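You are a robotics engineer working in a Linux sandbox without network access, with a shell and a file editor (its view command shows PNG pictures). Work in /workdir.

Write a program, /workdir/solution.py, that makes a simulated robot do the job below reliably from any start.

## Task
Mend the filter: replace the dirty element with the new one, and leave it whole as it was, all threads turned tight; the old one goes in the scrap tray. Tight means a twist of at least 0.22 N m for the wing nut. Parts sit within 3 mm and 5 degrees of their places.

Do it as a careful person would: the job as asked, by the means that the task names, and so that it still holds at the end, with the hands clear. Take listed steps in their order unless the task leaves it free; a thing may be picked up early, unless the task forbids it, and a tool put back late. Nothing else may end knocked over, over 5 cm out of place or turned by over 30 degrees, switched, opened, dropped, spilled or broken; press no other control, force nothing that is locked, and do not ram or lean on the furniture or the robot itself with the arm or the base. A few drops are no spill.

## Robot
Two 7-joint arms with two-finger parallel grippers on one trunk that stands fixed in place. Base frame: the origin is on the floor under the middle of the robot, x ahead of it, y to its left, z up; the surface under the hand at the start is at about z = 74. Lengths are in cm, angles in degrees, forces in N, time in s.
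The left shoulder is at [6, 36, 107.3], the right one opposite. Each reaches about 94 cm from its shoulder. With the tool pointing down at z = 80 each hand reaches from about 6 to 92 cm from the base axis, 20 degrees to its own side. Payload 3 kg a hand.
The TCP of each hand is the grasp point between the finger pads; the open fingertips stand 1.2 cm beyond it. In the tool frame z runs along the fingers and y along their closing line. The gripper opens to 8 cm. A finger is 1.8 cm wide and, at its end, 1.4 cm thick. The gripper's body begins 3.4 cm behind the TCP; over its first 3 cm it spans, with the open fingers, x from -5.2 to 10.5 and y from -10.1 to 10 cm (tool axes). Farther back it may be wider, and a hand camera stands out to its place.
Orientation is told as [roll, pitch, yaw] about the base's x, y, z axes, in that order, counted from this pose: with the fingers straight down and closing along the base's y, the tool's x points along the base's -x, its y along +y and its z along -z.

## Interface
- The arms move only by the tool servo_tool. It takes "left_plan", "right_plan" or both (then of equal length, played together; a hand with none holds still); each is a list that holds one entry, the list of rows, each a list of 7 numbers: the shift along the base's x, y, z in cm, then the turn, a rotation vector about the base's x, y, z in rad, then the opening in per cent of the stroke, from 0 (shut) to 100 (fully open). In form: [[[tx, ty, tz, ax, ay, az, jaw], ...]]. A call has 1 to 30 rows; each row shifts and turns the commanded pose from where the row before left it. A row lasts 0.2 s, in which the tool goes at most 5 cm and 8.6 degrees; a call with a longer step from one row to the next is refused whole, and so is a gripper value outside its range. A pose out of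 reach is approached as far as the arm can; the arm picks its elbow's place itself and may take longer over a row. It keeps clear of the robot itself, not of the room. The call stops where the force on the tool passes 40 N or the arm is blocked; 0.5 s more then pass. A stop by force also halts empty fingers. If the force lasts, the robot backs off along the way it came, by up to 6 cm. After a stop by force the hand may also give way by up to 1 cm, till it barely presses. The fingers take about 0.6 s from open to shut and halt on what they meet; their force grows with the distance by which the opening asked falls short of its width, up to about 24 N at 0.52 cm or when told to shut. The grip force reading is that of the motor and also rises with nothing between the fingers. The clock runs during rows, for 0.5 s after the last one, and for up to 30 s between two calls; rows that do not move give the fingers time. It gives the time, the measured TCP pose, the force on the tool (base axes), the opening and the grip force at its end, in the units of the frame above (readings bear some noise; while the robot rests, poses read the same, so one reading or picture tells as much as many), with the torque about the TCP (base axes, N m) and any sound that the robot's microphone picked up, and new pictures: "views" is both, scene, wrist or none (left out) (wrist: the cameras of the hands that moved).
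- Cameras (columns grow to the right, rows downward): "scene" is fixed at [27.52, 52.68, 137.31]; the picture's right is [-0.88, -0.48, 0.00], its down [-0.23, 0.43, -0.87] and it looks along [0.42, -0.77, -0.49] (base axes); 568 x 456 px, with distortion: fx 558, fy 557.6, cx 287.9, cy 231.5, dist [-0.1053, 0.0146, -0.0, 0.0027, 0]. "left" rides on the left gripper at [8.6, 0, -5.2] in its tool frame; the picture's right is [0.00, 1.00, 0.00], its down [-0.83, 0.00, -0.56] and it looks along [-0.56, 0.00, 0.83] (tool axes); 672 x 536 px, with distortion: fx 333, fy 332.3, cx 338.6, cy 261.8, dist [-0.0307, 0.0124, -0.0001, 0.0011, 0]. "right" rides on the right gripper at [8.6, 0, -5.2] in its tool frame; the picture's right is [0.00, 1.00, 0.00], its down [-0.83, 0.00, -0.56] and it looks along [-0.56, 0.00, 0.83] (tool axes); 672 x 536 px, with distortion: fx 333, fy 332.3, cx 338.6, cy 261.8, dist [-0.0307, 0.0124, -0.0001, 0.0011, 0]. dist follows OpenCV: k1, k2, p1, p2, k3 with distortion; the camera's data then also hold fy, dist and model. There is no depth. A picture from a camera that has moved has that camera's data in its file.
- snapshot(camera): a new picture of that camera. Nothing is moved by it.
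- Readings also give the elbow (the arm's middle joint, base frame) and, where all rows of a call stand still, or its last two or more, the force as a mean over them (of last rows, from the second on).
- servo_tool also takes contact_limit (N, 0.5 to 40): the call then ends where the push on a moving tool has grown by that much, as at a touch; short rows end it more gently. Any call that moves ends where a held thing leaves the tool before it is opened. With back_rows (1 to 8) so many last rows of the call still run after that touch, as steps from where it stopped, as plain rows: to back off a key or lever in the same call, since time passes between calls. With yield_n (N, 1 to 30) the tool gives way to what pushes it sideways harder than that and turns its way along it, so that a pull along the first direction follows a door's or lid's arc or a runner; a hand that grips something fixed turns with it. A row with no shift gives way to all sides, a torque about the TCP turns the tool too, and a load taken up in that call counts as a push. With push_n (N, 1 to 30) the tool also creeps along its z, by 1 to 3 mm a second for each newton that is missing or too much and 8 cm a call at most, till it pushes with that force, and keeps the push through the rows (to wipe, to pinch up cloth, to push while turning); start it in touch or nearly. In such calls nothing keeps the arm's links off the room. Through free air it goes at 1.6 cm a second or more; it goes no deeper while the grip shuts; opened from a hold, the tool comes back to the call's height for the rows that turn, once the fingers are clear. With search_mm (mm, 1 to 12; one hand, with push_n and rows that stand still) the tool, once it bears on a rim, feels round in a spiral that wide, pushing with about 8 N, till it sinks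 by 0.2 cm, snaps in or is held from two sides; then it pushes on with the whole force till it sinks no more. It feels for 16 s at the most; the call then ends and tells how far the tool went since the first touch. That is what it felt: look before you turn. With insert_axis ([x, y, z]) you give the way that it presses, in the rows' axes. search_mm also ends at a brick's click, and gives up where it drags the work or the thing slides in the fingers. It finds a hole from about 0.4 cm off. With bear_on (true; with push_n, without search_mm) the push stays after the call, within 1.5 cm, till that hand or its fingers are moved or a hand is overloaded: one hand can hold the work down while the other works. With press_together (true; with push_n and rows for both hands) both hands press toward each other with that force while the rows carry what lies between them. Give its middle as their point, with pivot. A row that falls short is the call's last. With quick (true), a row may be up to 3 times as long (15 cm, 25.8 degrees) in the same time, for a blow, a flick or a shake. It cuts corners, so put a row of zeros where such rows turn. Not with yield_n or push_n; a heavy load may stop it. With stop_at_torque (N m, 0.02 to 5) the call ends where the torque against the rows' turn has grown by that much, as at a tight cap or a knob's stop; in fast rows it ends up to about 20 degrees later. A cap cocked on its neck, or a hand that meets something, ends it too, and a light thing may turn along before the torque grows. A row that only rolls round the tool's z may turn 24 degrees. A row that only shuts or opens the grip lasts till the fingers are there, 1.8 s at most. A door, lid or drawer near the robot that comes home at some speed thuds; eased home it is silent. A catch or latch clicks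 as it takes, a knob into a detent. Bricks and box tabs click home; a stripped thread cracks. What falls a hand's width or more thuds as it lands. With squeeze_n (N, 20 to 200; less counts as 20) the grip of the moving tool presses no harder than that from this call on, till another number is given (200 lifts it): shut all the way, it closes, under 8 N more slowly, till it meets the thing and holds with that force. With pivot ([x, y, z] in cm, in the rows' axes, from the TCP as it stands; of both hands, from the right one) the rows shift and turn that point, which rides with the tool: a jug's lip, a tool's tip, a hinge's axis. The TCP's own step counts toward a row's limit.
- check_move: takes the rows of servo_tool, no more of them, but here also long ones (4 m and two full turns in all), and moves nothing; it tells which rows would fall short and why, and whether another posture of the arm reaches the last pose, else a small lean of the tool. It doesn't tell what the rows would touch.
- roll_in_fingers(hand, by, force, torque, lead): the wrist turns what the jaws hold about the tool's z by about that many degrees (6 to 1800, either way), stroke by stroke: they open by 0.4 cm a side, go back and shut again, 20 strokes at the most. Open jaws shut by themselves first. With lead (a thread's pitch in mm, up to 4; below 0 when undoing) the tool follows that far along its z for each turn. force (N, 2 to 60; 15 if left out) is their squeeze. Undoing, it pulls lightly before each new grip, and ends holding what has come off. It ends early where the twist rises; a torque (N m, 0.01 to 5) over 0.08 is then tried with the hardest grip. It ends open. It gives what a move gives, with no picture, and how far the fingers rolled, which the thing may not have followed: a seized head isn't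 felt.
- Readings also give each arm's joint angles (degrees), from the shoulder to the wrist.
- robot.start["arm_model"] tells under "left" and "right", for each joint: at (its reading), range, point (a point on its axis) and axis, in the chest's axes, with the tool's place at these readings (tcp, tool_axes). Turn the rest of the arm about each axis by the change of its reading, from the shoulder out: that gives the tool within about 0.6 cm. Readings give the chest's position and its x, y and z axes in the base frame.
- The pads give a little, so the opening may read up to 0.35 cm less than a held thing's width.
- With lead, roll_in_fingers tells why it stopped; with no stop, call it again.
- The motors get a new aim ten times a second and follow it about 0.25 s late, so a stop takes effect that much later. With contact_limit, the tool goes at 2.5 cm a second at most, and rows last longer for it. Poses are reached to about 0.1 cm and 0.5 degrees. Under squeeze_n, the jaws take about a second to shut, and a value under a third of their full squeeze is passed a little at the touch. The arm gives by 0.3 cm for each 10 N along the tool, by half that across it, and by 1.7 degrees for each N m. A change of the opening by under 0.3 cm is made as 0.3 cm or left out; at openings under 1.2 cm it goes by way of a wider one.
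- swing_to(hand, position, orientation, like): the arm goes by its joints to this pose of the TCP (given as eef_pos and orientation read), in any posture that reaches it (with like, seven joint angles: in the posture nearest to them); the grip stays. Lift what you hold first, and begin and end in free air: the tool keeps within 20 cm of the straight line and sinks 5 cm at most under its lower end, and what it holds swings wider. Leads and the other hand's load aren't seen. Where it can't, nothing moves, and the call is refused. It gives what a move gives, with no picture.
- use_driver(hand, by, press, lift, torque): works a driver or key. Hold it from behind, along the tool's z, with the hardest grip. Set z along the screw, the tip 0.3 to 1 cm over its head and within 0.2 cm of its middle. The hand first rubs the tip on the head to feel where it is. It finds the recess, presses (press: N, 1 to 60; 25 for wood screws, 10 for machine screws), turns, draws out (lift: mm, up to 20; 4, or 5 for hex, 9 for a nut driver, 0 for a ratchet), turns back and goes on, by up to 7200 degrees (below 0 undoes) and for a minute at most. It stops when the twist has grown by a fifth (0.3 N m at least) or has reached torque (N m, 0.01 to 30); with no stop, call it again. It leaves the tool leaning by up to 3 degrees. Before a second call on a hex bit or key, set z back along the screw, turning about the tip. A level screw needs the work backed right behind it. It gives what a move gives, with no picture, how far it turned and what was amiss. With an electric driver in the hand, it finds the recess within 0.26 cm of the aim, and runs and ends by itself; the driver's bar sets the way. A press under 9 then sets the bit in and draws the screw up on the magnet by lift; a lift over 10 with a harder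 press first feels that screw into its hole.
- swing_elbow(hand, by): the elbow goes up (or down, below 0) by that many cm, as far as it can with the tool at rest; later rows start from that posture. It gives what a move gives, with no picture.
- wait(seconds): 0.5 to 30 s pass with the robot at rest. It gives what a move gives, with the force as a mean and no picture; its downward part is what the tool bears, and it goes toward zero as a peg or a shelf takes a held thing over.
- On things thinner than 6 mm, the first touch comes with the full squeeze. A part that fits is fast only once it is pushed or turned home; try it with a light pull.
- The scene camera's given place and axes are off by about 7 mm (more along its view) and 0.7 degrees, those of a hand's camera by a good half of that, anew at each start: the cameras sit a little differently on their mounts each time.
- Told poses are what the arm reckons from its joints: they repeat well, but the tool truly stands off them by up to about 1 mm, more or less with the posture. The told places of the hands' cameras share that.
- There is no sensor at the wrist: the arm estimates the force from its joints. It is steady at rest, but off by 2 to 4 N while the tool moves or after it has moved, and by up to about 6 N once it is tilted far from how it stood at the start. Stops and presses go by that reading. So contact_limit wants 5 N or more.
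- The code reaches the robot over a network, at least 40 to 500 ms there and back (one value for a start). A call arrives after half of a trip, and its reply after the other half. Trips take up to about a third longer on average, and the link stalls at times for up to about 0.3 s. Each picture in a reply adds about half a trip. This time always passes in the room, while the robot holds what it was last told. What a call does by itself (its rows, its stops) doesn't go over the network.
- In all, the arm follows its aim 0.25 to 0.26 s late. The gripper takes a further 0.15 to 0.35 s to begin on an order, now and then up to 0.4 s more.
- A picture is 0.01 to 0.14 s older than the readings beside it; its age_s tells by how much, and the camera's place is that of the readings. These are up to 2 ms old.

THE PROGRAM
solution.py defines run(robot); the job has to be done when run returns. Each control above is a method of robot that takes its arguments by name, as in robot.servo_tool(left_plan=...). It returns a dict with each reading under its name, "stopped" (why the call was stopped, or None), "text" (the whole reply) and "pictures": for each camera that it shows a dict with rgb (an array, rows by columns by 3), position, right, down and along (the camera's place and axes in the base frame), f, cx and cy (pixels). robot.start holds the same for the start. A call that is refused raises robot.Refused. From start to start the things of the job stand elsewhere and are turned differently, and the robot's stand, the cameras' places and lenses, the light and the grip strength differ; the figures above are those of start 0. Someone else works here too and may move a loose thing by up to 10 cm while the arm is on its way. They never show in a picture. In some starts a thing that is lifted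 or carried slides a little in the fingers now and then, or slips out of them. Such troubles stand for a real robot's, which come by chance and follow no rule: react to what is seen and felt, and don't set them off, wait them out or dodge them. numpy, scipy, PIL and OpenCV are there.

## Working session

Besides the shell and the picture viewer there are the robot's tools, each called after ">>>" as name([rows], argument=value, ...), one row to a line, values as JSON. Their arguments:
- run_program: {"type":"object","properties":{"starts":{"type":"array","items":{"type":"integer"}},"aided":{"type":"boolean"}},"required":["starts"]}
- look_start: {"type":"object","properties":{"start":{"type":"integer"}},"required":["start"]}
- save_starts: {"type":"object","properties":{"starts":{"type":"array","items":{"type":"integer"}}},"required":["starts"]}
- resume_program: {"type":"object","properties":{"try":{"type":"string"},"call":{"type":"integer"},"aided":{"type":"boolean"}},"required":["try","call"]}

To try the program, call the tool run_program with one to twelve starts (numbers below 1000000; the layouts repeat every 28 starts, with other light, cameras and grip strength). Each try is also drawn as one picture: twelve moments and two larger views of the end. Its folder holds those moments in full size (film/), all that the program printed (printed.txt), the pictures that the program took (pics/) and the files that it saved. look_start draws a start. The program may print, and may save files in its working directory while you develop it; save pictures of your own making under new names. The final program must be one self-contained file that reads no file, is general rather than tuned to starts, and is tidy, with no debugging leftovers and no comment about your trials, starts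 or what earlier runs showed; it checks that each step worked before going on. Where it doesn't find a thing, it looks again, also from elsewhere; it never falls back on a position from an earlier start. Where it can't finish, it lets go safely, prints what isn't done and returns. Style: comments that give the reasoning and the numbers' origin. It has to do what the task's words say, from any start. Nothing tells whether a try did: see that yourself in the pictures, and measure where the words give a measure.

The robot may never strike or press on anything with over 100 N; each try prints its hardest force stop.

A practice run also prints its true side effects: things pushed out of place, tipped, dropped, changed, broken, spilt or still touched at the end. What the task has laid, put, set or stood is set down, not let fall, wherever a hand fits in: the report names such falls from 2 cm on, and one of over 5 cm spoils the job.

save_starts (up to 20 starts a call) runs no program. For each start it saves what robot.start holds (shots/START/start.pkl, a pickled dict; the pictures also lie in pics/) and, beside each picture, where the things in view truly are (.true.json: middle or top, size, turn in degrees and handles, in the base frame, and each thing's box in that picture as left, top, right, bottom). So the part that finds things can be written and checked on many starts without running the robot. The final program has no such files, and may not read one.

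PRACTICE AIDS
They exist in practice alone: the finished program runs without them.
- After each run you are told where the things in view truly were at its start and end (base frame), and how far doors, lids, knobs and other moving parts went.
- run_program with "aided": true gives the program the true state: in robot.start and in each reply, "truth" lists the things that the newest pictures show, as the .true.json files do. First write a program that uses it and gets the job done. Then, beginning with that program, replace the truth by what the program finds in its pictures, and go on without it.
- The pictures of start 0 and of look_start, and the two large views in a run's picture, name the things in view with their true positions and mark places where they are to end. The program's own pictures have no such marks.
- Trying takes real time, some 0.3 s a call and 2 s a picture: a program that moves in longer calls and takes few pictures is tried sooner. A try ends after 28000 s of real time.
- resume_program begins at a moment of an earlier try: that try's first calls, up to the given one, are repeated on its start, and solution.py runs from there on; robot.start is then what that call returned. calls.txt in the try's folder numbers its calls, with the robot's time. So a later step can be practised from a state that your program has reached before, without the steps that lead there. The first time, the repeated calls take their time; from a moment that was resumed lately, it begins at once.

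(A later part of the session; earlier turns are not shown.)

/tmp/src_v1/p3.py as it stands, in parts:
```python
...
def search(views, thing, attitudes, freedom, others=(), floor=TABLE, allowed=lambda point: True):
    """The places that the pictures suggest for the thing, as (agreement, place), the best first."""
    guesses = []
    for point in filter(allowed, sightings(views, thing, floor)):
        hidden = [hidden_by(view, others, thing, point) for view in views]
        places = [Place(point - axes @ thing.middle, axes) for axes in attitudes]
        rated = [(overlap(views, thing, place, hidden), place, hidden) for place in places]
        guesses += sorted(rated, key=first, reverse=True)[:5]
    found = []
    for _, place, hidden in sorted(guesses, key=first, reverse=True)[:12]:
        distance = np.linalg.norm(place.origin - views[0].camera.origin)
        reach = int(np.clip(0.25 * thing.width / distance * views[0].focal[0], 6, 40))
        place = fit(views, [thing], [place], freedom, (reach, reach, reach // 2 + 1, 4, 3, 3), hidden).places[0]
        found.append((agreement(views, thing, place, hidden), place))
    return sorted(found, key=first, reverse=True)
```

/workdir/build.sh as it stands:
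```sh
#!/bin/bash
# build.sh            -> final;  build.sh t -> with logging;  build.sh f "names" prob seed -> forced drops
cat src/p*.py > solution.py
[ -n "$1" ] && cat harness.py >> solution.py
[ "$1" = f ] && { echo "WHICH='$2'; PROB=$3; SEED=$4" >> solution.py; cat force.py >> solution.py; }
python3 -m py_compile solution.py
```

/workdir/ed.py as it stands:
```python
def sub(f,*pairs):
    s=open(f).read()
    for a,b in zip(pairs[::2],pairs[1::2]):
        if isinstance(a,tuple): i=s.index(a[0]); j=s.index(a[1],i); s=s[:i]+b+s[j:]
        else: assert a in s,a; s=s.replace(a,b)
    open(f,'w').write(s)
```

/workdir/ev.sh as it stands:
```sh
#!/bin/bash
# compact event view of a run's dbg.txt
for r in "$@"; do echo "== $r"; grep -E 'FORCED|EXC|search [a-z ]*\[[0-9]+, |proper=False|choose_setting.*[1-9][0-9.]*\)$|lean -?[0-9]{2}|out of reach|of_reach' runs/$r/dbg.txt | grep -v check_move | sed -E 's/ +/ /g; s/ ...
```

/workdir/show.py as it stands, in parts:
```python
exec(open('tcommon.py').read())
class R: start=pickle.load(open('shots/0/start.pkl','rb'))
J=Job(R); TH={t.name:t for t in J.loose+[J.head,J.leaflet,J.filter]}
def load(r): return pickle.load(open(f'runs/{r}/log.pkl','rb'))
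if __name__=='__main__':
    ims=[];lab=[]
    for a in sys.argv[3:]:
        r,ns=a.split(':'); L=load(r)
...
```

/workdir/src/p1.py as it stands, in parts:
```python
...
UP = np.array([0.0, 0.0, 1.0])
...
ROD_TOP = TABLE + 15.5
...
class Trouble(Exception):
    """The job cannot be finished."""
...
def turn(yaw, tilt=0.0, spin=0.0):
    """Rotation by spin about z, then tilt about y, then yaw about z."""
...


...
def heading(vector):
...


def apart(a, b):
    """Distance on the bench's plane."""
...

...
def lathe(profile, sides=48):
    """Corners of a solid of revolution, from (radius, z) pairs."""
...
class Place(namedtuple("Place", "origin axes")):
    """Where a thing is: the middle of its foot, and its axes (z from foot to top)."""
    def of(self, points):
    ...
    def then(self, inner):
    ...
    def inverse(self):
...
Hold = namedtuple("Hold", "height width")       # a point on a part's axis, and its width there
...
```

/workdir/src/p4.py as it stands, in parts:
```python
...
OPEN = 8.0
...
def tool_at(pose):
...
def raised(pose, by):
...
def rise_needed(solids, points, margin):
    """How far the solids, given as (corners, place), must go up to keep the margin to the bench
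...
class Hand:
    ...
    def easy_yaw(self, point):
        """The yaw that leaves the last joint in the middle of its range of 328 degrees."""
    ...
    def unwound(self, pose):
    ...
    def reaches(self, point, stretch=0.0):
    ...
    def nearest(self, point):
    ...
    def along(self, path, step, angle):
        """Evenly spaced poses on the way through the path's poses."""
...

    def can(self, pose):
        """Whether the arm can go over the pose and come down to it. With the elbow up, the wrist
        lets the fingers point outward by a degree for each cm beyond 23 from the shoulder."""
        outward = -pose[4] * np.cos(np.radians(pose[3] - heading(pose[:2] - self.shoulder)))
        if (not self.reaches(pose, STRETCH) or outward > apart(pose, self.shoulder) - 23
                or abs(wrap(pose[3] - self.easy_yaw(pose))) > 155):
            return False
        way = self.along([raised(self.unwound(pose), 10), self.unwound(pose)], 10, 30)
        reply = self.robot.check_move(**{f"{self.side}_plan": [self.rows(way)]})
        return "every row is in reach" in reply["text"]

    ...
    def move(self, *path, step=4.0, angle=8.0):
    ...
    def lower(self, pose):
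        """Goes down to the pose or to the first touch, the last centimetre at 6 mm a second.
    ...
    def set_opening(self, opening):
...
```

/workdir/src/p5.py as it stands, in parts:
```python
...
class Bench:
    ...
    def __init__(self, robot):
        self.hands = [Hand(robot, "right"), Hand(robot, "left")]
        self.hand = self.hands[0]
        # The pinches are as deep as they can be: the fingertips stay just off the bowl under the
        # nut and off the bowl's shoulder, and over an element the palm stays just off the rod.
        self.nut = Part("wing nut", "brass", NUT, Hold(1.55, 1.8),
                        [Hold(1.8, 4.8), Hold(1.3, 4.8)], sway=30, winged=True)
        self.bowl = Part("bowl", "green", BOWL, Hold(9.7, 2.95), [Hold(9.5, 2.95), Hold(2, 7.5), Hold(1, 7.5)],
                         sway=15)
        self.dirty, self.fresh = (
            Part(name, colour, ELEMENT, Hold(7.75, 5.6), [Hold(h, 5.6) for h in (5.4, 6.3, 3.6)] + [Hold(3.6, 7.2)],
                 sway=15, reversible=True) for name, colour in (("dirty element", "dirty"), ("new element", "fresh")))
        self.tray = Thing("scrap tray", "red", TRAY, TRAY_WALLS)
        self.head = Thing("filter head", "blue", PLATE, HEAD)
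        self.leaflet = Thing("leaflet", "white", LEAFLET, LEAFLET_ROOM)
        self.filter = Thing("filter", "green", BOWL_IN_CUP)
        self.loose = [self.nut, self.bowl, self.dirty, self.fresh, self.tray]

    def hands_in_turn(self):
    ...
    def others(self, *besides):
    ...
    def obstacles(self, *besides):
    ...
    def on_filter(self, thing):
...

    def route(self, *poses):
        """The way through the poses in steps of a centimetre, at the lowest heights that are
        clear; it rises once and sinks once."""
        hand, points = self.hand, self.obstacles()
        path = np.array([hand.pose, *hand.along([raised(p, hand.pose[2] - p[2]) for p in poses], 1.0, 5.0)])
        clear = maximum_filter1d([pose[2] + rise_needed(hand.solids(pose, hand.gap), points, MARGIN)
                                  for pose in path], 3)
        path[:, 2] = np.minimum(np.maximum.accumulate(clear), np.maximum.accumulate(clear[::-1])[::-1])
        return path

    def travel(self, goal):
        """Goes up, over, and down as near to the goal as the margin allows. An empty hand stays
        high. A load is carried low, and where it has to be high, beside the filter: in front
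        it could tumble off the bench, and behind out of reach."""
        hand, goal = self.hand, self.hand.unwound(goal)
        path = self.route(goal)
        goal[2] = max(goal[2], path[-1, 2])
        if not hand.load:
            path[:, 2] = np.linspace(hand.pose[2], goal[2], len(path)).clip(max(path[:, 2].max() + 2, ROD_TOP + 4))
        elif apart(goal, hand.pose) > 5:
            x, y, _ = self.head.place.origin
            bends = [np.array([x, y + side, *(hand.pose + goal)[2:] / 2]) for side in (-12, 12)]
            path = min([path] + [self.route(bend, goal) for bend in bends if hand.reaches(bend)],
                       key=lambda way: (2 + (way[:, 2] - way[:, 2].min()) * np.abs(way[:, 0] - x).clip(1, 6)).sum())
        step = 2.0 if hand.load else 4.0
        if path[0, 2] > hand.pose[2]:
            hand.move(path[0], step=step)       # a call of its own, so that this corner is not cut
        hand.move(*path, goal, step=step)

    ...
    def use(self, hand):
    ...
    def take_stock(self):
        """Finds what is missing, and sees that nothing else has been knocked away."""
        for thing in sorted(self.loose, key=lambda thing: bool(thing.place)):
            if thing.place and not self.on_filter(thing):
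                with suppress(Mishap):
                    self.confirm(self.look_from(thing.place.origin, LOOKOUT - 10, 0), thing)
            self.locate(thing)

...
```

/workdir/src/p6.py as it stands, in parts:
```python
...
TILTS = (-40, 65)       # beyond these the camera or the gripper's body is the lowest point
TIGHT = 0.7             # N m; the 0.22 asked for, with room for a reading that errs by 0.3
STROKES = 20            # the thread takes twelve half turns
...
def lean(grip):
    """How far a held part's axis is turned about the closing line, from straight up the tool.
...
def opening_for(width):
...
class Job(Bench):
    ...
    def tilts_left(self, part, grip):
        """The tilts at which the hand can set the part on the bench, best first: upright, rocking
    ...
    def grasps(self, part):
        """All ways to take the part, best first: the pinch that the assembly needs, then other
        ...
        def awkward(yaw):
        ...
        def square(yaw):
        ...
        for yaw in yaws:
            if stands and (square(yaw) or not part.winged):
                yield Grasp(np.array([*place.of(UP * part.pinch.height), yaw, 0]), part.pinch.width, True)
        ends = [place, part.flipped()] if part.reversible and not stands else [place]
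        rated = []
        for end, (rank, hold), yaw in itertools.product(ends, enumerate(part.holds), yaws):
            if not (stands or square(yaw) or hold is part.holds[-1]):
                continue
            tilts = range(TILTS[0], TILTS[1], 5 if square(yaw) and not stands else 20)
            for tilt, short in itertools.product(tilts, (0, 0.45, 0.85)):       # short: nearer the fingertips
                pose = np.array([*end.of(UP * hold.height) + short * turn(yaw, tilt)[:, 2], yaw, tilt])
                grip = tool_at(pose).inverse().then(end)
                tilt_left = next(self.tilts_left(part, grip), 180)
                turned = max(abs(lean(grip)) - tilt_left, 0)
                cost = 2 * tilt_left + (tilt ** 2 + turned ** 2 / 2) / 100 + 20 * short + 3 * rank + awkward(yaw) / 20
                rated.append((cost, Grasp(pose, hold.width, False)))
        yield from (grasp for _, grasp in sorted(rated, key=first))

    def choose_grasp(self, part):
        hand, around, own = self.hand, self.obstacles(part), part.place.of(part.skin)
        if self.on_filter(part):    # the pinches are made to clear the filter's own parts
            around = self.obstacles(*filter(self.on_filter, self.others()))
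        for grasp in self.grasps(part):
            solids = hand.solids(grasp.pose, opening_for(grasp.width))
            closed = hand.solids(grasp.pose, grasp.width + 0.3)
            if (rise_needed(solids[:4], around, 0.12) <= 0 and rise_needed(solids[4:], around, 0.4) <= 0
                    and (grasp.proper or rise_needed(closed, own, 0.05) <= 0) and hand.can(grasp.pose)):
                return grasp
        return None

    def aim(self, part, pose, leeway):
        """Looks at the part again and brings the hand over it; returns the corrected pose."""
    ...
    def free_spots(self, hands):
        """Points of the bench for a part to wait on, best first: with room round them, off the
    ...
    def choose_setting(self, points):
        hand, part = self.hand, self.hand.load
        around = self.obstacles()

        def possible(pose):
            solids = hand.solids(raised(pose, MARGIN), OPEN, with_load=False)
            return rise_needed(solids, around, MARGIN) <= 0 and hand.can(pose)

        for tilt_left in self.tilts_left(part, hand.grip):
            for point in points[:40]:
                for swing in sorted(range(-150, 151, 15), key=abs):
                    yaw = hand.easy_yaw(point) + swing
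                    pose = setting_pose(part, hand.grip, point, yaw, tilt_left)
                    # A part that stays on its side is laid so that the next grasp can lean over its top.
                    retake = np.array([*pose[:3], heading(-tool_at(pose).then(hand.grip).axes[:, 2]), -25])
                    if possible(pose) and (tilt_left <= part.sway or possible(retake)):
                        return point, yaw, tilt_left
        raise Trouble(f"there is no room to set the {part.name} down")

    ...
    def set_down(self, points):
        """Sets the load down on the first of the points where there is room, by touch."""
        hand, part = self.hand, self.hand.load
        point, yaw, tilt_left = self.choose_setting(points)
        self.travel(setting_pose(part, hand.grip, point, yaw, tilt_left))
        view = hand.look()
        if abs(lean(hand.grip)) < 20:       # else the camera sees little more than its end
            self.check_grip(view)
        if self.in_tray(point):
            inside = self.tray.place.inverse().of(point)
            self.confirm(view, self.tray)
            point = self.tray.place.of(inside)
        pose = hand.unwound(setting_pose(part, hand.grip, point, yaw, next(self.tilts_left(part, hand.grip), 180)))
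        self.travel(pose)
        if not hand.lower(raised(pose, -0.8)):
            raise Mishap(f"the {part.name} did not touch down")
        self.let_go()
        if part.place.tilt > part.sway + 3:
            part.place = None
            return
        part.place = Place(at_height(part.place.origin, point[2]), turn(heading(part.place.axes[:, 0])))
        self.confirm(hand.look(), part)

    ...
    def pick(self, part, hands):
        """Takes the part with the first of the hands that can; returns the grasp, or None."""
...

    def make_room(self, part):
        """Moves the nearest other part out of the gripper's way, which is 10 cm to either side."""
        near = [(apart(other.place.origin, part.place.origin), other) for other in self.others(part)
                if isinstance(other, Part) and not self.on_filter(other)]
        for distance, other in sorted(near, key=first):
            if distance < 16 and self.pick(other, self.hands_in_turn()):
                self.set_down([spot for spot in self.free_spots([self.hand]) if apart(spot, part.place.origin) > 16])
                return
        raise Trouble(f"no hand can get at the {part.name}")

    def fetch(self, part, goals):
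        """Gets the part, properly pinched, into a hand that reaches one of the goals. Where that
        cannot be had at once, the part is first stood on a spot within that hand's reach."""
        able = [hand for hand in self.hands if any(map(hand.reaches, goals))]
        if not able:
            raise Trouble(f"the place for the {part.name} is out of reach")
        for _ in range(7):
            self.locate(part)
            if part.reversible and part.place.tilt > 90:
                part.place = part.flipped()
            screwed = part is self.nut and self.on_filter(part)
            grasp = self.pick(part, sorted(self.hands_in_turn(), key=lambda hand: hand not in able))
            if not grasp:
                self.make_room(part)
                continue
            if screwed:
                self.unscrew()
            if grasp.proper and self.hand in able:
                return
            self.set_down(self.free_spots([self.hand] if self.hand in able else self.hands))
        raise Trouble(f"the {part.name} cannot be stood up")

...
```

View /workdir/v/a.png

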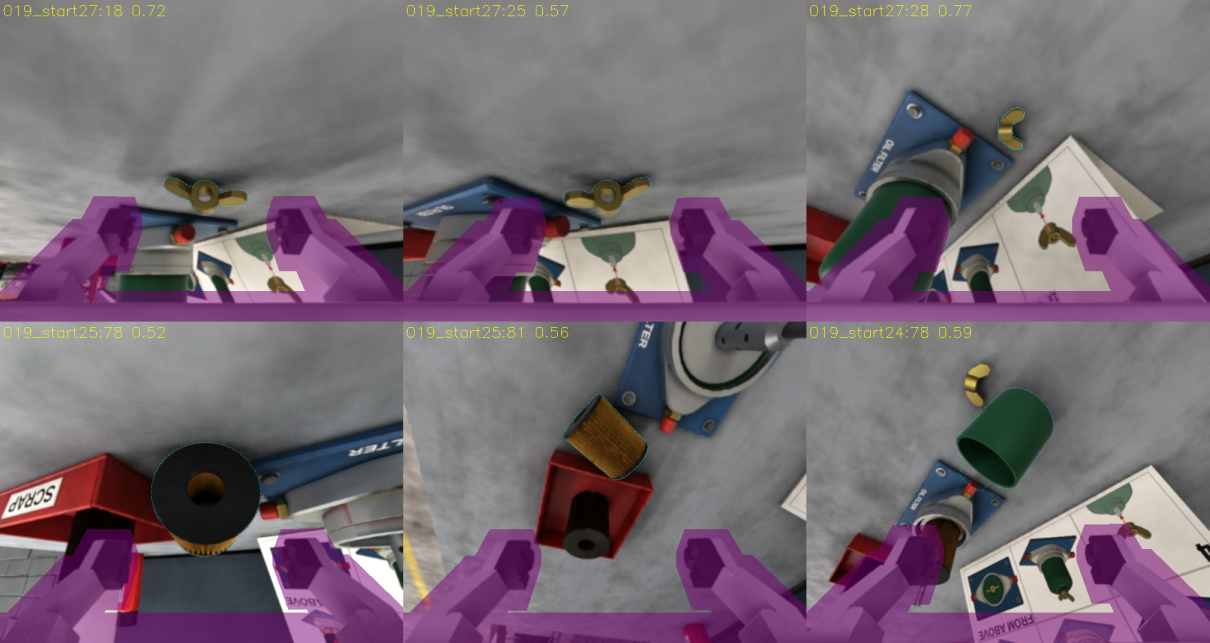

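```bash
cd /workdir && python3 - <<'E'
from ed import sub
sub('src/p6.py',
'''            tilts = range(TILTS[0], TILTS[1], 5 if square(yaw) and not stands else 20)
            for tilt, short in itertools.product(tilts, (0, 0.45, 0.85)):       # short: nearer the fingertips
                pose = np.array([*end.of(UP * hold.height) + short * turn(yaw, tilt)[:, 2], yaw, tilt])
                grip = tool_at(pose).inverse().then(end)
                tilt_left = next(self.tilts_left(part, grip), 180)
                turned = max(abs(lean(grip)) - tilt_left, 0)
                cost = 2 * tilt_left + (tilt ** 2 + turned ** 2 / 2) / 100 + 20 * short + 3 * rank + awkward(yaw) / 20
''','''            for tilt in range(*TILTS, 5 if square(yaw) and not stands else 10):
                pose = np.array([*end.of(UP * hold.height), yaw, tilt])
                grip = tool_at(raised(pose, SHALLOW)).inverse().then(end)
                tilt_left = next(self.tilts_left(part, grip), 180)
                turned = max(abs(lean(grip)) - tilt_left, 0)
                cost = 2 * tilt_left + (tilt ** 2 + turned ** 2 / 2) / 100 + 3 * rank + awkward(yaw) / 20
''',
('        for grasp in self.grasps(part):','        return None\n\n    def aim'),'''        for grasp in self.grasps(part):
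            solids = hand.solids(grasp.pose, opening_for(grasp.width))
            rise = max(0, rise_needed(solids[:4], around, 0.1), rise_needed(solids[4:], around, 0.4))
            if not grasp.proper and rise <= SHALLOW:
                rise = max(rise, rise_needed(hand.solids(grasp.pose, grasp.width + 0.3), own, 0.05))
            if rise <= (0 if grasp.proper else SHALLOW) and hand.can(raised(grasp.pose, rise)):
                return grasp._replace(pose=raised(grasp.pose, rise))
''',
'''TIGHT = 0.7 ''','''SHALLOW = 0.7           # so far above a hold the pads, which end 1.2 beyond the TCP, still grip it
TIGHT = 0.7 ''',
'retake = np.array([*pose[:3], heading','retake = np.array([*pose[:3] + UP, heading',
'''        if abs(lean(hand.grip)) < 20:       # else the camera sees little more than its end
''','''        hangs = abs(lean(hand.grip)) < 20
        if hangs:                   # else the camera sees little more than its end
''',
'''        if not hand.lower(raised(pose, -0.8)):
''','''        if not hand.lower(raised(pose, -0.8)) and hangs:    # a part held sideways swivels unfelt
''',
'''            grasp = self.pick(part, sorted(self.hands_in_turn(), key=lambda hand: hand not in able))
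''','''            grasp = self.pick(part, sorted(self.hands_in_turn(),
                                           key=lambda hand: (not hand.reaches(part.place.origin), hand not in able)))
''',
'''            with suppress(Mishap):
                self.set_down(self.free_spots([hand]))''','''            with suppress(Mishap, Trouble):
                self.set_down(self.free_spots([hand]))''')
sub('src/p4.py',
'''    def can(self, pose):''','''    def via(self, goal, *bends):
        """The poses on the way to the goal. The tool travels upright, as a tilted one would swing
        the wrist out of reach."""
        if apart(goal, self.pose) < 3 and abs(goal[3] - self.pose[3]) < 10:
            return [goal]
        start, end = ([np.array([*self.nearest(pose), *pose[2:4], 0])] if abs(pose[4]) > 2 else []
                      for pose in (self.pose, goal))
        return [*start, *bends, *end, goal]

    def can(self, pose):''',
'''        way = self.along([raised(self.unwound(pose), 10), self.unwound(pose)], 10, 30)
''','''        pose = self.unwound(pose)
        way = self.along([raised(p, ROD_TOP - p[2]) for p in (self.pose, *self.via(pose))] + [pose], 20, 40)
''')
sub('src/p5.py','path = self.route(goal)','path = self.route(hand.via(goal))','self.route(bend, goal)','self.route(hand.via(goal, bend))','def route(self, *poses)','def route(self, poses)')
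sub('src/p3.py','reverse=True)[:5]','reverse=True)[:4 * len(views)]','reverse=True)[:12]','reverse=True)[:10 * len(views)]')
E
cat > t_g3.py <<'E'
import sys; A=sys.argv[1:]; sys.argv=sys.argv[:1]
from t_grasp import *
L=load(A[0]); e=L[int(A[1])]
for k,p in e['known'].items(): TH[k].place=Place(*p); print(k,p[0],heading(p[1][:,0]))
part=TH[A[2]]
for J.hand in J.hands:
    t0=time.time(); print(J.choose_grasp(part),time.time()-t0)
around=J.obstacles(part); out=[]
for g in J.grasps(part):
    s=J.hand.solids(g.pose,opening_for(g.width)); r=[rise_needed([x],around,0.1 if i<4 else 0.4) for i,x in enumerate(s)]; out.append((max(r),g.pose,np.array(r)))
for o in sorted(out,key=first)[:6]: print(o[1:])
E
python3 t_g3.py 019_start27 31 "wing nut"; python3 t_g2.py | cut -c1-150
```

```text
wing nut [59.29 20.51 75.06] 130.76427106722832
bowl [56.92  9.94 78.4 ] -4.521000586742596
dirty element [56.92  9.94 78.4 ] -4.521000586742596
new element [36.53 28.26 74.  ] 2.315794984803259
scrap tray [ 51.89 -13.12  74.  ] -0.2895658452275054
filter head [56.92  9.94 74.  ] 0.0
leaflet [66.16  3.59 74.  ] 1.6660685448231811
None 2.328855037689209
None 1.813962459564209
(array([ 60.27,  21.36,  75.03, 116.02,  40.  ]), array([ 2.98, -0.5 ,  0.57, -0.5 ,  1.39, -7.17, -5.52, -2.46]))
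(array([ 60.27,  21.36,  75.03, 116.02,  50.  ]), array([ 3.07, -0.37,  0.53, -0.37,  0.59, -8.11, -3.49,  0.54]))
(array([ 60.27,  21.36,  75.03, 131.02,  40.  ]), array([ 3.11,  2.29,  0.57, -0.5 , -0.58, -6.99, -5.52,  1.03]))
(array([ 60.27,  21.36,  75.03, 386.02,   0.  ]), array([  0.27,  -1.13,   1.07,  -0.33,   3.16,  -1.13,  -4.07, -11.23]))
(array([ 60.27,  21.36,  75.03, 221.02,   5.  ]), array([ 1.13, -0.25,  0.35, -1.05,  3.21,  1.62, -1.82, -2.77]))
(array([ 60.27,  21.36,  75.03, 311.02, -40.  ]), array([ 0.57, -0.5 ,  3.11,  2.29, -1.16,  3.26, -5.52,  1.03]))
wing nut 90 0 r z 1.57 yaw -180 t -25 w 4.8 lean -65 left 15.0 put 50 | l z 1.57 yaw -180 t -25 w 4.8 lean -65 left 15.0 put 50
wing nut 90 60 r z 1.54 yaw -180 t -20 w 4.8 lean -70 left 15.0 put 55 | l z 1.57 yaw -180 t -25 w 4.8 lean -65 left 15.0 put 50
wing nut 90 120 r z 1.57 yaw -180 t -25 w 4.8 lean -65 left 15.0 put 50 | l z 1.57 yaw -180 t -25 w 4.8 lean -65 left 15.0 put 50
wing nut 90 180 r z 1.57 yaw -180 t -25 w 4.8 lean -65 left 15.0 put 50 | l z 1.57 yaw -180 t -25 w 4.8 lean -65 left 15.0 put 50
wing nut 90 240 r z 1.57 yaw -180 t -25 w 4.8 lean -65 left 15.0 put 50 | l z 1.57 yaw -180 t -25 w 4.8 lean -65 left 15.0 put 50
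wing nut 90 300 r z 1.44 yaw -180 t -10 w 4.8 lean -80 left 30 put 50 | l z 1.59 yaw 0 t 30 w 4.8 lean 60 left 30 put -30
wing nut 121.5 0 r z 1.44 yaw -180 t -10 w 4.8 lean -112 left 90 put 22 | l z 1.44 yaw 0 t 10 w 4.8 lean 112 left 90 put -22
wing nut 121.5 60 r z 1.44 yaw 0 t 10 w 4.8 lean 112 left 90 put -22 | l z 1.44 yaw -180 t -10 w 4.8 lean -112 left 90 put 22
wing nut 121.5 120 r z 1.44 yaw 0 t 10 w 4.8 lean 112 left 90 put -22 | l z 1.44 yaw -180 t -10 w 4.8 lean -112 left 90 put 22
wing nut 121.5 180 r z 1.44 yaw 0 t 10 w 4.8 lean 112 left 90 put -22 | l z 1.44 yaw -180 t -10 w 4.8 lean -112 left 90 put 22
wing nut 121.5 240 r z 1.44 yaw -180 t -10 w 4.8 lean -112 left 90 put 22 | l z 1.44 yaw 0 t 10 w 4.8 lean 112 left 90 put -22
wing nut 121.5 300 r z 1.44 yaw -180 t -10 w 4.8 lean -112 left 90 put 22 | l z 1.44 yaw 0 t 10 w 4.8 lean 112 left 90 put -22
bowl 90 0 r z 3.86 yaw -180 t -10 w 2.95 lean -80 left 15 put 65 | l z 3.86 yaw -180 t -10 w 2.95 lean -80 left 15 put 65
bowl 90 60 r z 3.86 yaw -180 t -10 w 2.95 lean -80 left 15 put 65 | l z 3.86 yaw -180 t -15 w 2.95 lean -75 left 15 put 60
bowl 90 120 r z 4.23 yaw 0 t 0 w 2.95 lean 90 left 90 put 0 | l z 3.86 yaw -180 t -15 w 2.95 lean -75 left 15 put 60
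bowl 90 180 r z 3.86 yaw -180 t -15 w 2.95 lean -75 left 15 put 60 | l z 3.86 yaw -180 t -15 w 2.95 lean -75 left 15 put 60
bowl 90 240 r z 3.86 yaw -180 t -15 w 2.95 lean -75 left 15 put 60 | l z 3.86 yaw -180 t -15 w 2.95 lean -75 left 15 put 60
bowl 90 300 r z 3.86 yaw -180 t -15 w 2.95 lean -75 left 15 put 60 | l z 4.23 yaw 0 t 0 w 2.95 lean 90 left 90 put 0
bowl 136 0 r z 7.82 yaw -180 t -15 w 7.5 lean -121 left 90 put 31 | l z 7.82 yaw 0 t 15 w 7.5 lean 121 left 90 put -31
bowl 136 60 r z 7.82 yaw 0 t 15 w 7.5 lean 121 left 90 put -31 | l z 7.82 yaw -180 t -15 w 7.5 lean -121 left 90 put 31
bowl 136 120 r z 7.82 yaw 0 t 15 w 7.5 lean 121 left 90 put -31 | l z 7.82 yaw -180 t -15 w 7.5 lean -121 left 90 put 31
bowl 136 180 r z 7.82 yaw 0 t 15 w 7.5 lean 121 left 90 put -31 | l z 7.82 yaw -180 t -15 w 7.5 lean -121 left 90 put 31
bowl 136 240 r z 7.82 yaw -180 t -15 w 7.5 lean -121 left 90 put 31 | l z 7.82 yaw 0 t 15 w 7.5 lean 121 left 90 put -31
bowl 136 300 r z 7.82 yaw -180 t -15 w 7.5 lean -121 left 90 put 31 | l z 7.82 yaw 0 t 15 w 7.5 lean 121 left 90 put -31
```

```bash
cd /workdir && python3 - <<'E'
from ed import sub
sub('src/p5.py','''Hold(9.7, 2.95), [Hold(9.5, 2.95), Hold(2, 7.5), Hold(1, 7.5)],
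                         sway=15)''','''Hold(9.7, 2.95),
                         [Hold(9.5, 2.95), Hold(9.8, 2.95), Hold(2, 7.5), Hold(1, 7.5)], sway=15)''')
sub('src/p6.py',
('    def make_room(self','    def fetch'),'''    def drag(self, part):
        """Presses the shut fingers on the part and draws it 4 cm toward the open; tells whether it could."""
        hand, around, middle = self.hand, self.obstacles(part), part.place.of(part.middle)
        ways = lathe([(4, 0)], 12)
        room = cKDTree(around[:, :2]).query((middle + ways)[:, :2])[0]
        for way, tilt, swing in itertools.product(ways[np.argsort(-room)[:3]], (0, -20, 30), SWINGS):
            start = np.array([*middle, hand.easy_yaw(middle) + swing, tilt])
            start[2] += rise_needed(hand.solids(start, 0), part.place.of(part.skin), 0)
            end = start + [*way, 0, 0]
            if all(rise_needed(hand.solids(pose, 0), around, 0.3) <= 0 and hand.can(pose) for pose in (start, end)):
                hand.set_opening(0)
                self.travel(start)
                part.place = None
                hand.lower(raised(start, -0.3))
                hand.move(hand.pose + end - start, step=0.4)
                hand.move(raised(hand.pose, 5))
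                hand.set_opening(OPEN)
                return True
        return False

    def make_room(self, part):
        """For a part that lies too tight for any grasp: moves a neighbour out of the way of the
        gripper, which spans 10 cm to either side, or else the part itself."""
        here = part.place.of(part.middle)
        for other in sorted(self.others(part), key=lambda other: apart(other.place.origin, here)):
            if (isinstance(other, Part) and not self.on_filter(other) and apart(other.place.origin, here) < 14
                    and self.pick(other, self.hands_in_turn())):
                self.set_down([spot for spot in self.free_spots([self.hand]) if apart(spot, here) > 16])
                return
        for hand in self.hands_in_turn():
            self.use(hand)
            if self.drag(part):
                return
        raise Trouble(f"no hand can get at the {part.name}")

''',
'for swing in sorted(range(-150, 151, 15), key=abs):','for swing in SWINGS:',
'''SHALLOW = 0.7 ''','''SWINGS = sorted(range(-150, 151, 15), key=abs)      # the last joint's range, from its middle
SHALLOW = 0.7 ''')
E
./build.sh f "wing nut,bowl,dirty element,new element" 0.5 1
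```

```text
(no output)
```

>>> run_program(starts=[23,26,27,13,14,17,18,28], aided=true)

```text
start 23: the program ran to its end; ended at 297 s after 151 calls; force stops 0; side effects: none; picture: runs/020_start23/film.png
truly, at the start (base frame, cm): new element middle [58.7, 26.4, 77.6], turned -63.0 degrees; filter bowl middle [62.0, 10.0, 83.3], turned -90.0 degrees; wing nut middle [62.0, 10.0, 89.4], turned -90.0 degrees; scrap tray top [57.0, -13.0, 74.4], turned -90.0 degrees; scrap tray middle [57.0, -13.0, 75.7], turned -90.0 degrees
truly, at the end (base frame, cm): new element middle [58.6, 26.6, 77.6], turned -62.0 degrees; filter bowl middle [62.0, 10.0, 83.3], turned -90.0 degrees; wing nut middle [62.5, 38.1, 74.8], turned 171.0 degrees; scrap tray top [57.0, -13.0, 74.4], turned -90.0 degrees
Trying again: the wing nut slipped.
Trying again: the wing nut slipped.
Stopped, as there is no room to set the wing nut down. Not done: take the wing nut off; take the bowl off; put the dirty element in the scrap tray; put the new element on; put the bowl on; screw the wing nut on tight; see that the dirty element is still in the tray.
t 296.5 pics 26 cpu 23

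start 26: the program ran to its end; ended at 630 s after 529 calls; force stops 0; side effects: none; picture: runs/020_start26/film.png
truly, at the start (base frame, cm): new element middle [54.6, 21.3, 77.6], turned -122.0 degrees; filter bowl middle [67.0, 5.0, 83.3], turned -90.0 degrees; wing nut middle [67.0, 5.0, 89.4], turned -90.0 degrees; scrap tray top [62.0, -18.0, 74.4], turned -90.0 degrees; scrap tray middle [62.0, -18.0, 75.7], turned -90.0 degrees
truly, at the end (base frame, cm): new element middle [67.0, 5.0, 82.0], turned -137.0 degrees; filter bowl middle [66.9, 5.0, 83.3], turned 30.0 degrees; wing nut middle [61.6, 5.3, 76.0], turned -97.0 degrees; dirty element middle [61.8, -18.5, 78.0], turned -104.0 degrees; scrap tray top [61.7, -18.6, 74.4], turned -91.0 degrees
Trying again: the bowl slipped.
Trying again: the fingers met something on the way down.
Trying again: the new element slipped.
Trying again: the wing nut slipped.
Stopped, as no hand can get at the wing nut. Not done: screw the wing nut on tight; see that the dirty element is still in the tray.
t 629.7 pics 72 cpu 34

start 27: the program ran to its end; ended at 307 s after 190 calls; force stops 0; side effects: none; picture: runs/020_start27/film.png
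truly, at the start (base frame, cm): new element middle [36.5, 28.3, 77.6], turned 51.0 degrees; filter bowl middle [57.0, 10.0, 83.3], turned -90.0 degrees; wing nut middle [57.0, 10.0, 89.4], turned -90.0 degrees; scrap tray top [52.0, -13.0, 74.4], turned -90.0 degrees; leaflet middle [75.8, 4.0, 87.3], turned -88.0 degrees; scrap tray middle [52.0, -13.0, 75.7], turned -90.0 degrees
truly, at the end (base frame, cm): new element middle [36.5, 28.3, 77.6], turned 51.0 degrees; wing nut middle [52.9, 28.2, 75.2], turned -55.0 degrees; dirty element middle [57.0, 10.0, 82.0], turned -90.0 degrees; scrap tray top [52.2, -17.2, 74.4], turned -77.0 degrees
Trying again: the wing nut slipped.
Trying again: the bowl slipped.
Stopped, as the bowl is not in sight. Not done: take the bowl off; put the dirty element in the scrap tray; put the new element on; put the bowl on; screw the wing nut on tight; see that the dirty element is still in the tray.
t 307.0 pics 38 cpu 11

start 13: the program ran to its end; ended at 1028 s after 592 calls; force stops 1, the hardest at 46 N; side effects: none; picture: runs/020_start13/film.png
truly, at the start (base frame, cm): new element middle [54.7, 2.2, 77.6], turned 140.0 degrees; filter bowl middle [67.0, 0.0, 83.3], turned -90.0 degrees; wing nut middle [67.0, 0.0, 89.4], turned -90.0 degrees; scrap tray top [62.0, -23.0, 74.4], turned -90.0 degrees; scrap tray middle [62.0, -23.0, 75.7], turned -90.0 degrees
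truly, at the end (base frame, cm): new element middle [66.9, 0.0, 82.0], turned 130.0 degrees; filter bowl middle [79.1, -15.9, 78.9], turned 139.0 degrees; wing nut middle [59.1, 18.1, 75.2], turned -89.0 degrees; dirty element middle [61.5, -24.3, 78.0], turned 35.0 degrees; scrap tray top [61.4, -24.7, 74.4], turned -94.0 degrees
Trying again: the dirty element slipped.
Trying again: the dirty element slipped.
Trying again: the bowl slipped.
Stopped, as the bowl cannot be stood up. Not done: put the bowl on; screw the wing nut on tight; see that the dirty element is still in the tray.
t 1028.1 pics 104 cpu 46

start 14: the program ran to its end; ended at 955 s after 643 calls; force stops 0; side effects: none; picture: runs/020_start14/film.png
truly, at the start (base frame, cm): new element middle [64.9, 22.0, 77.6], turned -15.0 degrees; filter bowl middle [72.0, 5.0, 83.3], turned -90.0 degrees; wing nut middle [72.0, 5.0, 89.4], turned -90.0 degrees; scrap tray top [67.0, -18.0, 74.4], turned -90.0 degrees; scrap tray middle [67.0, -18.0, 75.7], turned -90.0 degrees
truly, at the end (base frame, cm): filter bowl middle [72.0, 5.0, 83.3], turned 68.0 degrees; wing nut middle [72.0, 5.0, 89.4], turned -102.0 degrees; dirty element middle [67.0, -18.0, 78.0], turned 53.0 degrees; scrap tray top [67.0, -18.0, 74.4], turned -90.0 degrees
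Trying again: the dirty element slipped.
Trying again: the new element slipped.
Trying again: the bowl slipped.
t 955.1 pics 118 cpu 41

start 17: the program ran to its end; ended at 278 s after 129 calls; force stops 0; side effects: none; picture: runs/020_start17/film.png
truly, at the start (base frame, cm): new element middle [58.6, 25.5, 77.6], turned -168.0 degrees; filter bowl middle [62.0, 0.0, 83.3], turned -90.0 degrees; wing nut middle [62.0, 0.0, 89.4], turned -90.0 degrees; scrap tray top [57.0, -23.0, 74.4], turned -90.0 degrees; scrap tray middle [57.0, -23.0, 75.7], turned -90.0 degrees
truly, at the end (base frame, cm): new element middle [58.6, 25.5, 77.6], turned -168.0 degrees; filter bowl middle [62.0, 0.0, 83.3], turned -90.0 degrees; wing nut middle [54.4, -14.3, 75.2], turned -177.0 degrees; scrap tray top [57.0, -23.0, 74.4], turned -90.0 degrees
Trying again: the wing nut slipped.
Stopped, as the wing nut is not in sight. Not done: take the wing nut off; take the bowl off; put the dirty element in the scrap tray; put the new element on; put the bowl on; screw the wing nut on tight; see that the dirty element is still in the tray.
t 277.5 pics 26 cpu 9

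start 18: the program ran to its end; ended at 817 s after 494 calls; force stops 0; side effects: none; picture: runs/020_start18/film.png
truly, at the start (base frame, cm): new element middle [41.1, 15.5, 77.6], turned 84.0 degrees; filter bowl middle [57.0, 5.0, 83.3], turned -90.0 degrees; wing nut middle [57.0, 5.0, 89.4], turned -90.0 degrees; scrap tray top [52.0, -18.0, 74.4], turned -90.0 degrees; scrap tray middle [52.0, -18.0, 75.7], turned -90.0 degrees
truly, at the end (base frame, cm): 
Trying again: the wing nut slipped.
Trying again: the wing nut slipped.
Stopped, as the wing nut cannot be stood up. Not done: screw the wing nut on tight; see that the dirty element is still in the tray.
t 817.1 pics 95 cpu 31

start 28: the program ran to its end; ended at 214 s after 114 calls; force stops 0; side effects: none; picture: runs/020_start28/film.png
truly, at the start (base frame, cm): new element middle [73.6, 8.5, 77.6], turned 89.0 degrees; filter bowl middle [72.0, -10.0, 83.3], turned -90.0 degrees; wing nut middle [72.0, -10.0, 89.4], turned -90.0 degrees; scrap tray top [67.0, -33.0, 74.4], turned -90.0 degrees; scrap tray middle [67.0, -33.0, 75.7], turned -90.0 degrees
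truly, at the end (base frame, cm): new element middle [73.6, 8.5, 77.6], turned 89.0 degrees; filter bowl middle [72.0, -10.0, 83.3], turned -90.0 degrees; wing nut middle [66.6, -6.4, 75.7], turned 105.0 degrees; scrap tray top [67.0, -33.0, 74.4], turned -90.0 degrees
Trying again: the wing nut slipped.
Stopped, as no hand can get at the wing nut. Not done: take the wing nut off; take the bowl off; put the dirty element in the scrap tray; put the new element on; put the bowl on; screw the wing nut on tight; see that the dirty element is still in the tray.
t 213.8 pics 18 cpu 12
```

```bash
cd /workdir && ./ev.sh 020_start23 020_start26 020_start27 020_start17 020_start18 020_start28 | sed 's/ ERR \[[^]]*\]//; s/, proper=False)//'; ./ev.sh 020_start13 | sed 's/ ERR \[[^]]*\]//; s/, proper=False)//' | tail -16; grep -h -i 'stop' runs/020_start13/dbg.txt | grep -v 'touch\|torque' | cut -c1-200 | head -5
```

```text
== 020_start23
#88 FORCED DROP nut [61.89 16.31 89.26] 6.4
#89 EXC set_down the nut slipped pic 11 ag 0.72 [61.83 21.44 87.47 -5.8 -0.5 ] 0.0
#102 search nut [13, 14, 15] [0.8] [61.07 32.28 75.03] tilt 90.2 hz 93 T 90 yaw -177.0
#108 take nut ([ 60.99, 34.07, 75.57, 272.56, -25. ]), width=4.8
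#116 >choose_setting (array([69.89, 31.96, 74. ]), 41.381350664278266, 15.0)
#118 EXC set_down the nut slipped pic 18 ag 0.59 [ 62.23 33.94 79.99 -68.1 0. ] 0.62
#131 search nut [20, 21, 22] [0.85] [62.24 37.07 75.6 ] tilt 123.0 hz 81 T 124 yaw 171.0
#137 take nut ([ 62.48, 38.56, 75.3 , 260.71, 0. ]), width=4.8
#143 EXC choose_setting there is no room to set the nut down pic 25 ag 0.57 [ 62.48 38.7 75.29 -98.5 -0.3 ] 4.65
#144 EXC choose_setting there is no room to set the nut down pic 25 ag 0.57 [ 62.48 38.7 75.29 -98.5 -0.3 ] 4.65
== 020_start26
#108 FORCED DROP bowl [66.98 -4.08 92.64] 9.1
#109 EXC set_down the bowl slipped pic 15 ag 0.63 [67.14 -7.02 88.61 67.4 0.1 ] 0.0
#120 search bowl [17, 18, 19] [0.84] [ 72.11 -27.52 77.73] tilt 89.9 hz 91 T 90 yaw -179.0
#127 take bowl ([ 72.07, -25.52, 78.43, 271.11, 60. ]), width=7.5
#132 EXC take the fingers met something on the way down pic 23 ag 0.66 [ 72.13 -25.48 78.86 -89.45 60.1 ] 8.01
#145 search bowl [25, 26, 27] [0.84] [ 72.12 -27.53 77.7 ] tilt 89.7 hz 91 T 90 yaw -179.0
#359 search bowl [32, 33, 34] [0.84] [ 73.63 -27.56 77.75] tilt 90.0 hz 91 T 90 yaw -179.0
#360 take bowl ([ 73.41, -17.77, 77.75, 271.3 , -30. ]), width=2.95
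#432 FORCED DROP new [61.35 12.25 87.4 ] 9.1
#433 EXC thread_on the new slipped pic 47 ag 0.67 [63.19 9.97 91.4 82.4 -0.3 ] 0.0
#446 search new [49, 50, 51] [0.9] [62.13 12.52 74.84] tilt 0.1 hz -168 T 0 yaw -128.0
#503 FORCED DROP nut [61.63 5.06 90.64] 5.3
#504 EXC thread_on the nut slipped pic 65 ag 0.81 [67. 5.03 92.34 78.8 -0.3 ] 0.0
#517 search nut [67, 68, 69] [0.66] [61.56 5.27 74.77] tilt 0.1 hz 21 T 0 yaw -97.0
#524 EXC fetch no hand can get at the nut pic 71 ag 0.64 [ 39.9 -58.04 110.03 0. 0. ] 8.01
== 020_start27
#88 FORCED DROP nut [56.92 16.27 89.26] 6.3
#89 EXC set_down the nut slipped pic 11 ag 0.73 [ 56.91 21.31 87.44 -16.7 -0.1 ] 0.0
#102 search nut [13, 14, 15] [0.78] [57.2 21.63 73.98] tilt 0.4 hz -73 T 0 yaw -97.0
#108 take nut ([ 57.2 , 21.62, 76.16, 277.49, 0. ]), width=4.8
#158 FORCED DROP bowl [53.52 0.5 88.65] 10.0
#159 EXC set_down the bowl slipped pic 26 ag 0.59 [ 49.01 3.97 88.09 -81.1 0.2 ] 0.0
== 020_start17
#88 FORCED DROP nut [61.99 -1.6 92.36] 1.6
#89 EXC set_down the nut slipped pic 11 ag 0.84 [ 62. -6.04 89.82 140.4 -0.3 ] 0.0
#102 search nut [13, 14, 15] [0.36] [ 54.42 -14.26 73.97] tilt 0.5 hz -17 T 0 yaw -177.0
== 020_start18
#87 FORCED DROP nut [56.93 6.68 92.36] 1.7
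#88 EXC set_down the nut slipped pic 11 ag 0.70 [ 56.96 10.99 89.91 -15.6 -0.1 ] 0.0
#105 search nut [15, 16, 17] [0.82] [55.94 48.16 75.57] tilt 123.1 hz 111 T 124 yaw 21.0
#111 take nut ([ 55.56, 49.18, 75.44, 290.6 , -10. ]), width=4.8
#119 >choose_setting (array([52.99, 23.02, 74. ]), -105.43975218538469, 180)
#138 search nut [23, 24, 25] [0.83] [52.79 21.7 75.03] tilt 92.4 hz 75 T 90 yaw -16.0
#139 take nut ([ 53.26, 23.44, 75.57, 254.81, -25. ]), width=4.8
#147 >choose_setting (array([52.99, 23.02, 74. ]), 14.560247814615309, 15.0)
#268 FORCED DROP nut [56.99 15.79 82.16] 10.8
#269 EXC thread_on the nut slipped pic 50 ag 0.81 [ 56.96 12.76 87.15 -85.9 -0.1 ] 0.0
#283 search nut [52, 53, 54] [0.84] [57.11 21. 76.41] tilt 179.4 hz 7 T 180 yaw -90.0
#289 take nut ([ 57.13, 21. , 75.3 , 291.85, 0. ]), width=4.8
#297 >choose_setting (array([60.99, 23.02, 74. ]), -58.27928707397482, 180)
#316 search nut [60, 61, 62] [0.85] [61.05 22.99 76.44] tilt 179.4 hz -5 T 180 yaw -80.0
#317 take nut ([61.07, 22.99, 75.3 , -4.58, 0. ]), width=4.8
#328 >choose_setting (array([60.99, 23.02, 74. ]), -43.27928707397482, 180)
#347 search nut [66, 67, 68] [0.85] [61.08 23.04 76.4 ] tilt 179.4 hz -70
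#348 take nut ([ 61.09, 23.02, 75.3 , -69.77, 0. ]), width=4.8
#361 >choose_setting (array([60.99, 23.02, 74. ]), -28.27928707397482, 180)
#380 search nut [72, 73, 74] [0.84] [60.88 22.97 76.41] tilt 179.4 hz 39 T 180 yaw -60.0
#381 take nut ([ 60.89, 22.97, 75.3 , 308.99, 0. ]), width=4.8
#390 >choose_setting (array([60.99, 23.02, 74. ]), -58.27928707397482, 180)
#409 search nut [78, 79, 80] [0.82] [61.08 22.94 76.43] tilt 179.6 hz -34
#410 take nut ([ 61.09, 22.93, 75.3 , -33.88, 0. ]), width=4.8
#422 >choose_setting (array([60.99, 23.02, 74. ]), -88.27928707397481, 180)
#441 search nut [84, 85, 86] [0.86] [60.91 22.95 76.44] tilt 179.9 hz 155 T 180 yaw -122.0
#442 take nut ([ 60.91, 22.95, 75.3 , 334.94, 0. ]), width=4.8
#451 >choose_setting (array([60.99, 23.02, 74. ]), -58.27928707397482, 180)
#471 search nut [90, 91, 92] [0.85] [61.03 22.93 76.41] tilt 179.5 hz -91 T 180 yaw -156.0
#472 take nut ([ 61.03, 22.91, 75.3 , -90.89, 0. ]), width=4.8
#481 >choose_setting (array([60.99, 23.02, 74. ]), -58.27928707397482, 180)
#489 EXC fetch the nut cannot be stood up pic 94 ag 0.82 [ 61.03 23.08 80.4 -58.5 -0.1 ] 7.98
== 020_start28
#87 FORCED DROP nut [68.89 -5.03 88.78] 6.0
#88 EXC set_down the nut slipped pic 11 ag 0.83 [67. -1.97 86.82 95.7 0.3 ] 0.0
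#102 search nut [13, 14, 15] [0.78] [67.85 -6.18 75.88] tilt 92.9 hz -165 T 90 yaw 105.0
#109 EXC fetch no hand can get at the nut pic 17 ag 0.75 [ 40.14 -58.01 110. 0.1 -0.1 ] 8.0
#324 >choose_setting (array([ 78.97, -29.96, 74. ]), 124.72990985456377, 90)
#343 search dirty [52, 53, 54] [0.77] [ 76.73 -26.71 76.77] tilt 89.9 hz -55 T 90 yaw -145.0
#344 take dirty ([ 79.8 , -31.15, 76.79, 124.69, -30. ]), width=5.6
#417 FORCED DROP bowl [66.96 -8.66 91.47] 8.7
#418 EXC thread_on the bowl slipped pic 67 ag 0.74 [66.99 -7.06 96.55 72.6 -0. ] 0.0
#429 search bowl [69, 70, 71] [0.77] [83.75 -5.39 77.77] tilt 89.7 hz -73 T 90 yaw 17.0
#456 search bowl [76, 77, 78] [0.75] [83.53 -4.94 77.88] tilt 90.0 hz -72 T 90 yaw 18.0
#476 search bowl [80, 81, 82] [0.75] [82.91 -4.7 77.88] tilt 89.7 hz -70 T 90 yaw 20.0
#497 search bowl [84, 85, 86] [0.76] [82.81 -4.36 77.76] tilt 89.6 hz -69 T 90 yaw 21.0
#518 search bowl [88, 89, 90] [0.77] [81.77 -4.49 77.84] tilt 89.6 hz -67 T 90 yaw 23.0
#543 search bowl [92, 93, 94] [0.76] [79.42 -5.56 77.77] tilt 89.2 hz -67 T 90 yaw 23.0
#544 take bowl ([ 80.2 , -7.4 , 78.46, 112.88, 5. ]), width=7.5
#553 >choose_setting (array([ 78.97, -15.96, 74. ]), 60.355368565676194, 90)
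#570 search bowl [98, 99, 100] [0.8] [ 82.65 -10.63 77.8 ] tilt 90.7 hz -120 T 90 yaw -30.0
#571 take bowl ([ 77.73, -19.1 , 77.68, 59.8 , -30. ]), width=2.95
#587 EXC fetch the bowl cannot be stood up pic 103 ag 0.92 [ 78.98 -15.93 87.74 150.39 60.5 ] 8.01
 383.5 #219    !! servo_tool stopped in row 6 (right hand): the held thing left the tool; the commanded pose is now the measured one
 955.8 #558     !! servo_tool stops so far: 1, the hardest at 46 N | stopped in row 1 (right hand): the force on the tool passed its limit at 46 N (the readings are from after the stop); the commanded
 958.8 #559    !! servo_tool stops so far: 1, the hardest at 46 N
 960.6 #560    !! servo_tool stops so far: 1, the hardest at 46 N
 962.2 #561    !! servo_tool stops so far: 1, the hardest at 46 N
```

```bash
cd /workdir && sed -n '/#544/,/#562/p' runs/020_start13/dbg.txt | grep -v check_move| cut -c1-260; grep -E '^ *55[5-9]' runs/020_start13/calls.txt | cut -c1-300; python3 show.py 3 0.6 020_start17:13,14,15 020_start13:94,96 020_start28:14
```

```text
 930.5 #544   take bowl Grasp(pose=array([ 80.2 ,  -7.4 ,  78.46, 112.88,   5.  ]), width=7.5, proper=False)
 936.9 #547     >confirm bowl pic 95 ag 0.70 [79.34 -5.51 77.77] tilt 89.2 hx 23 hz -67 ERR [-0.04  0.08  1.29] true tilt 90 yaw 23.0
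 944.6 #550     >lower free [ 80.11  -7.35  78.5  112.98   5.3 ] over aim 0.04 F [ 0.4  1.1 -0.5]
 946.8 #551    >take right gap 7.53 [ 80.09  -7.33  78.54 113.48   5.3 ] F [1.3 0.6 1.3]
 946.8 #551   set_down
 946.8 #553     >choose_setting (array([ 78.97, -15.96,  74.  ]), 60.355368565676194, 90)
 955.8 #558     !! servo_tool stops so far: 1, the hardest at 46 N | stopped in row 1 (right hand): the force on the tool passed its limit at 46 N (the readings are from after the stop); the commanded pose is now the measured one
 955.8 #558     >lower touch [ 80.75 -13.77  81.82  59.93   3.5 ] over aim 4.10 F [-0.6 -0.3  9.3]
 958.8 #559    !! servo_tool stops so far: 1, the hardest at 46 N
 960.6 #560    !! servo_tool stops so far: 1, the hardest at 46 N
 962.2 #561    !! servo_tool stops so far: 1, the hardest at 46 N
 963.7 #562   !! servo_tool stops so far: 1, the hardest at 46 N
555 952.6 s servo_tool
556 953.2 s snapshot
557 954.6 s servo_tool
558 955.8 s servo_tool
559 958.8 s servo_tool
```

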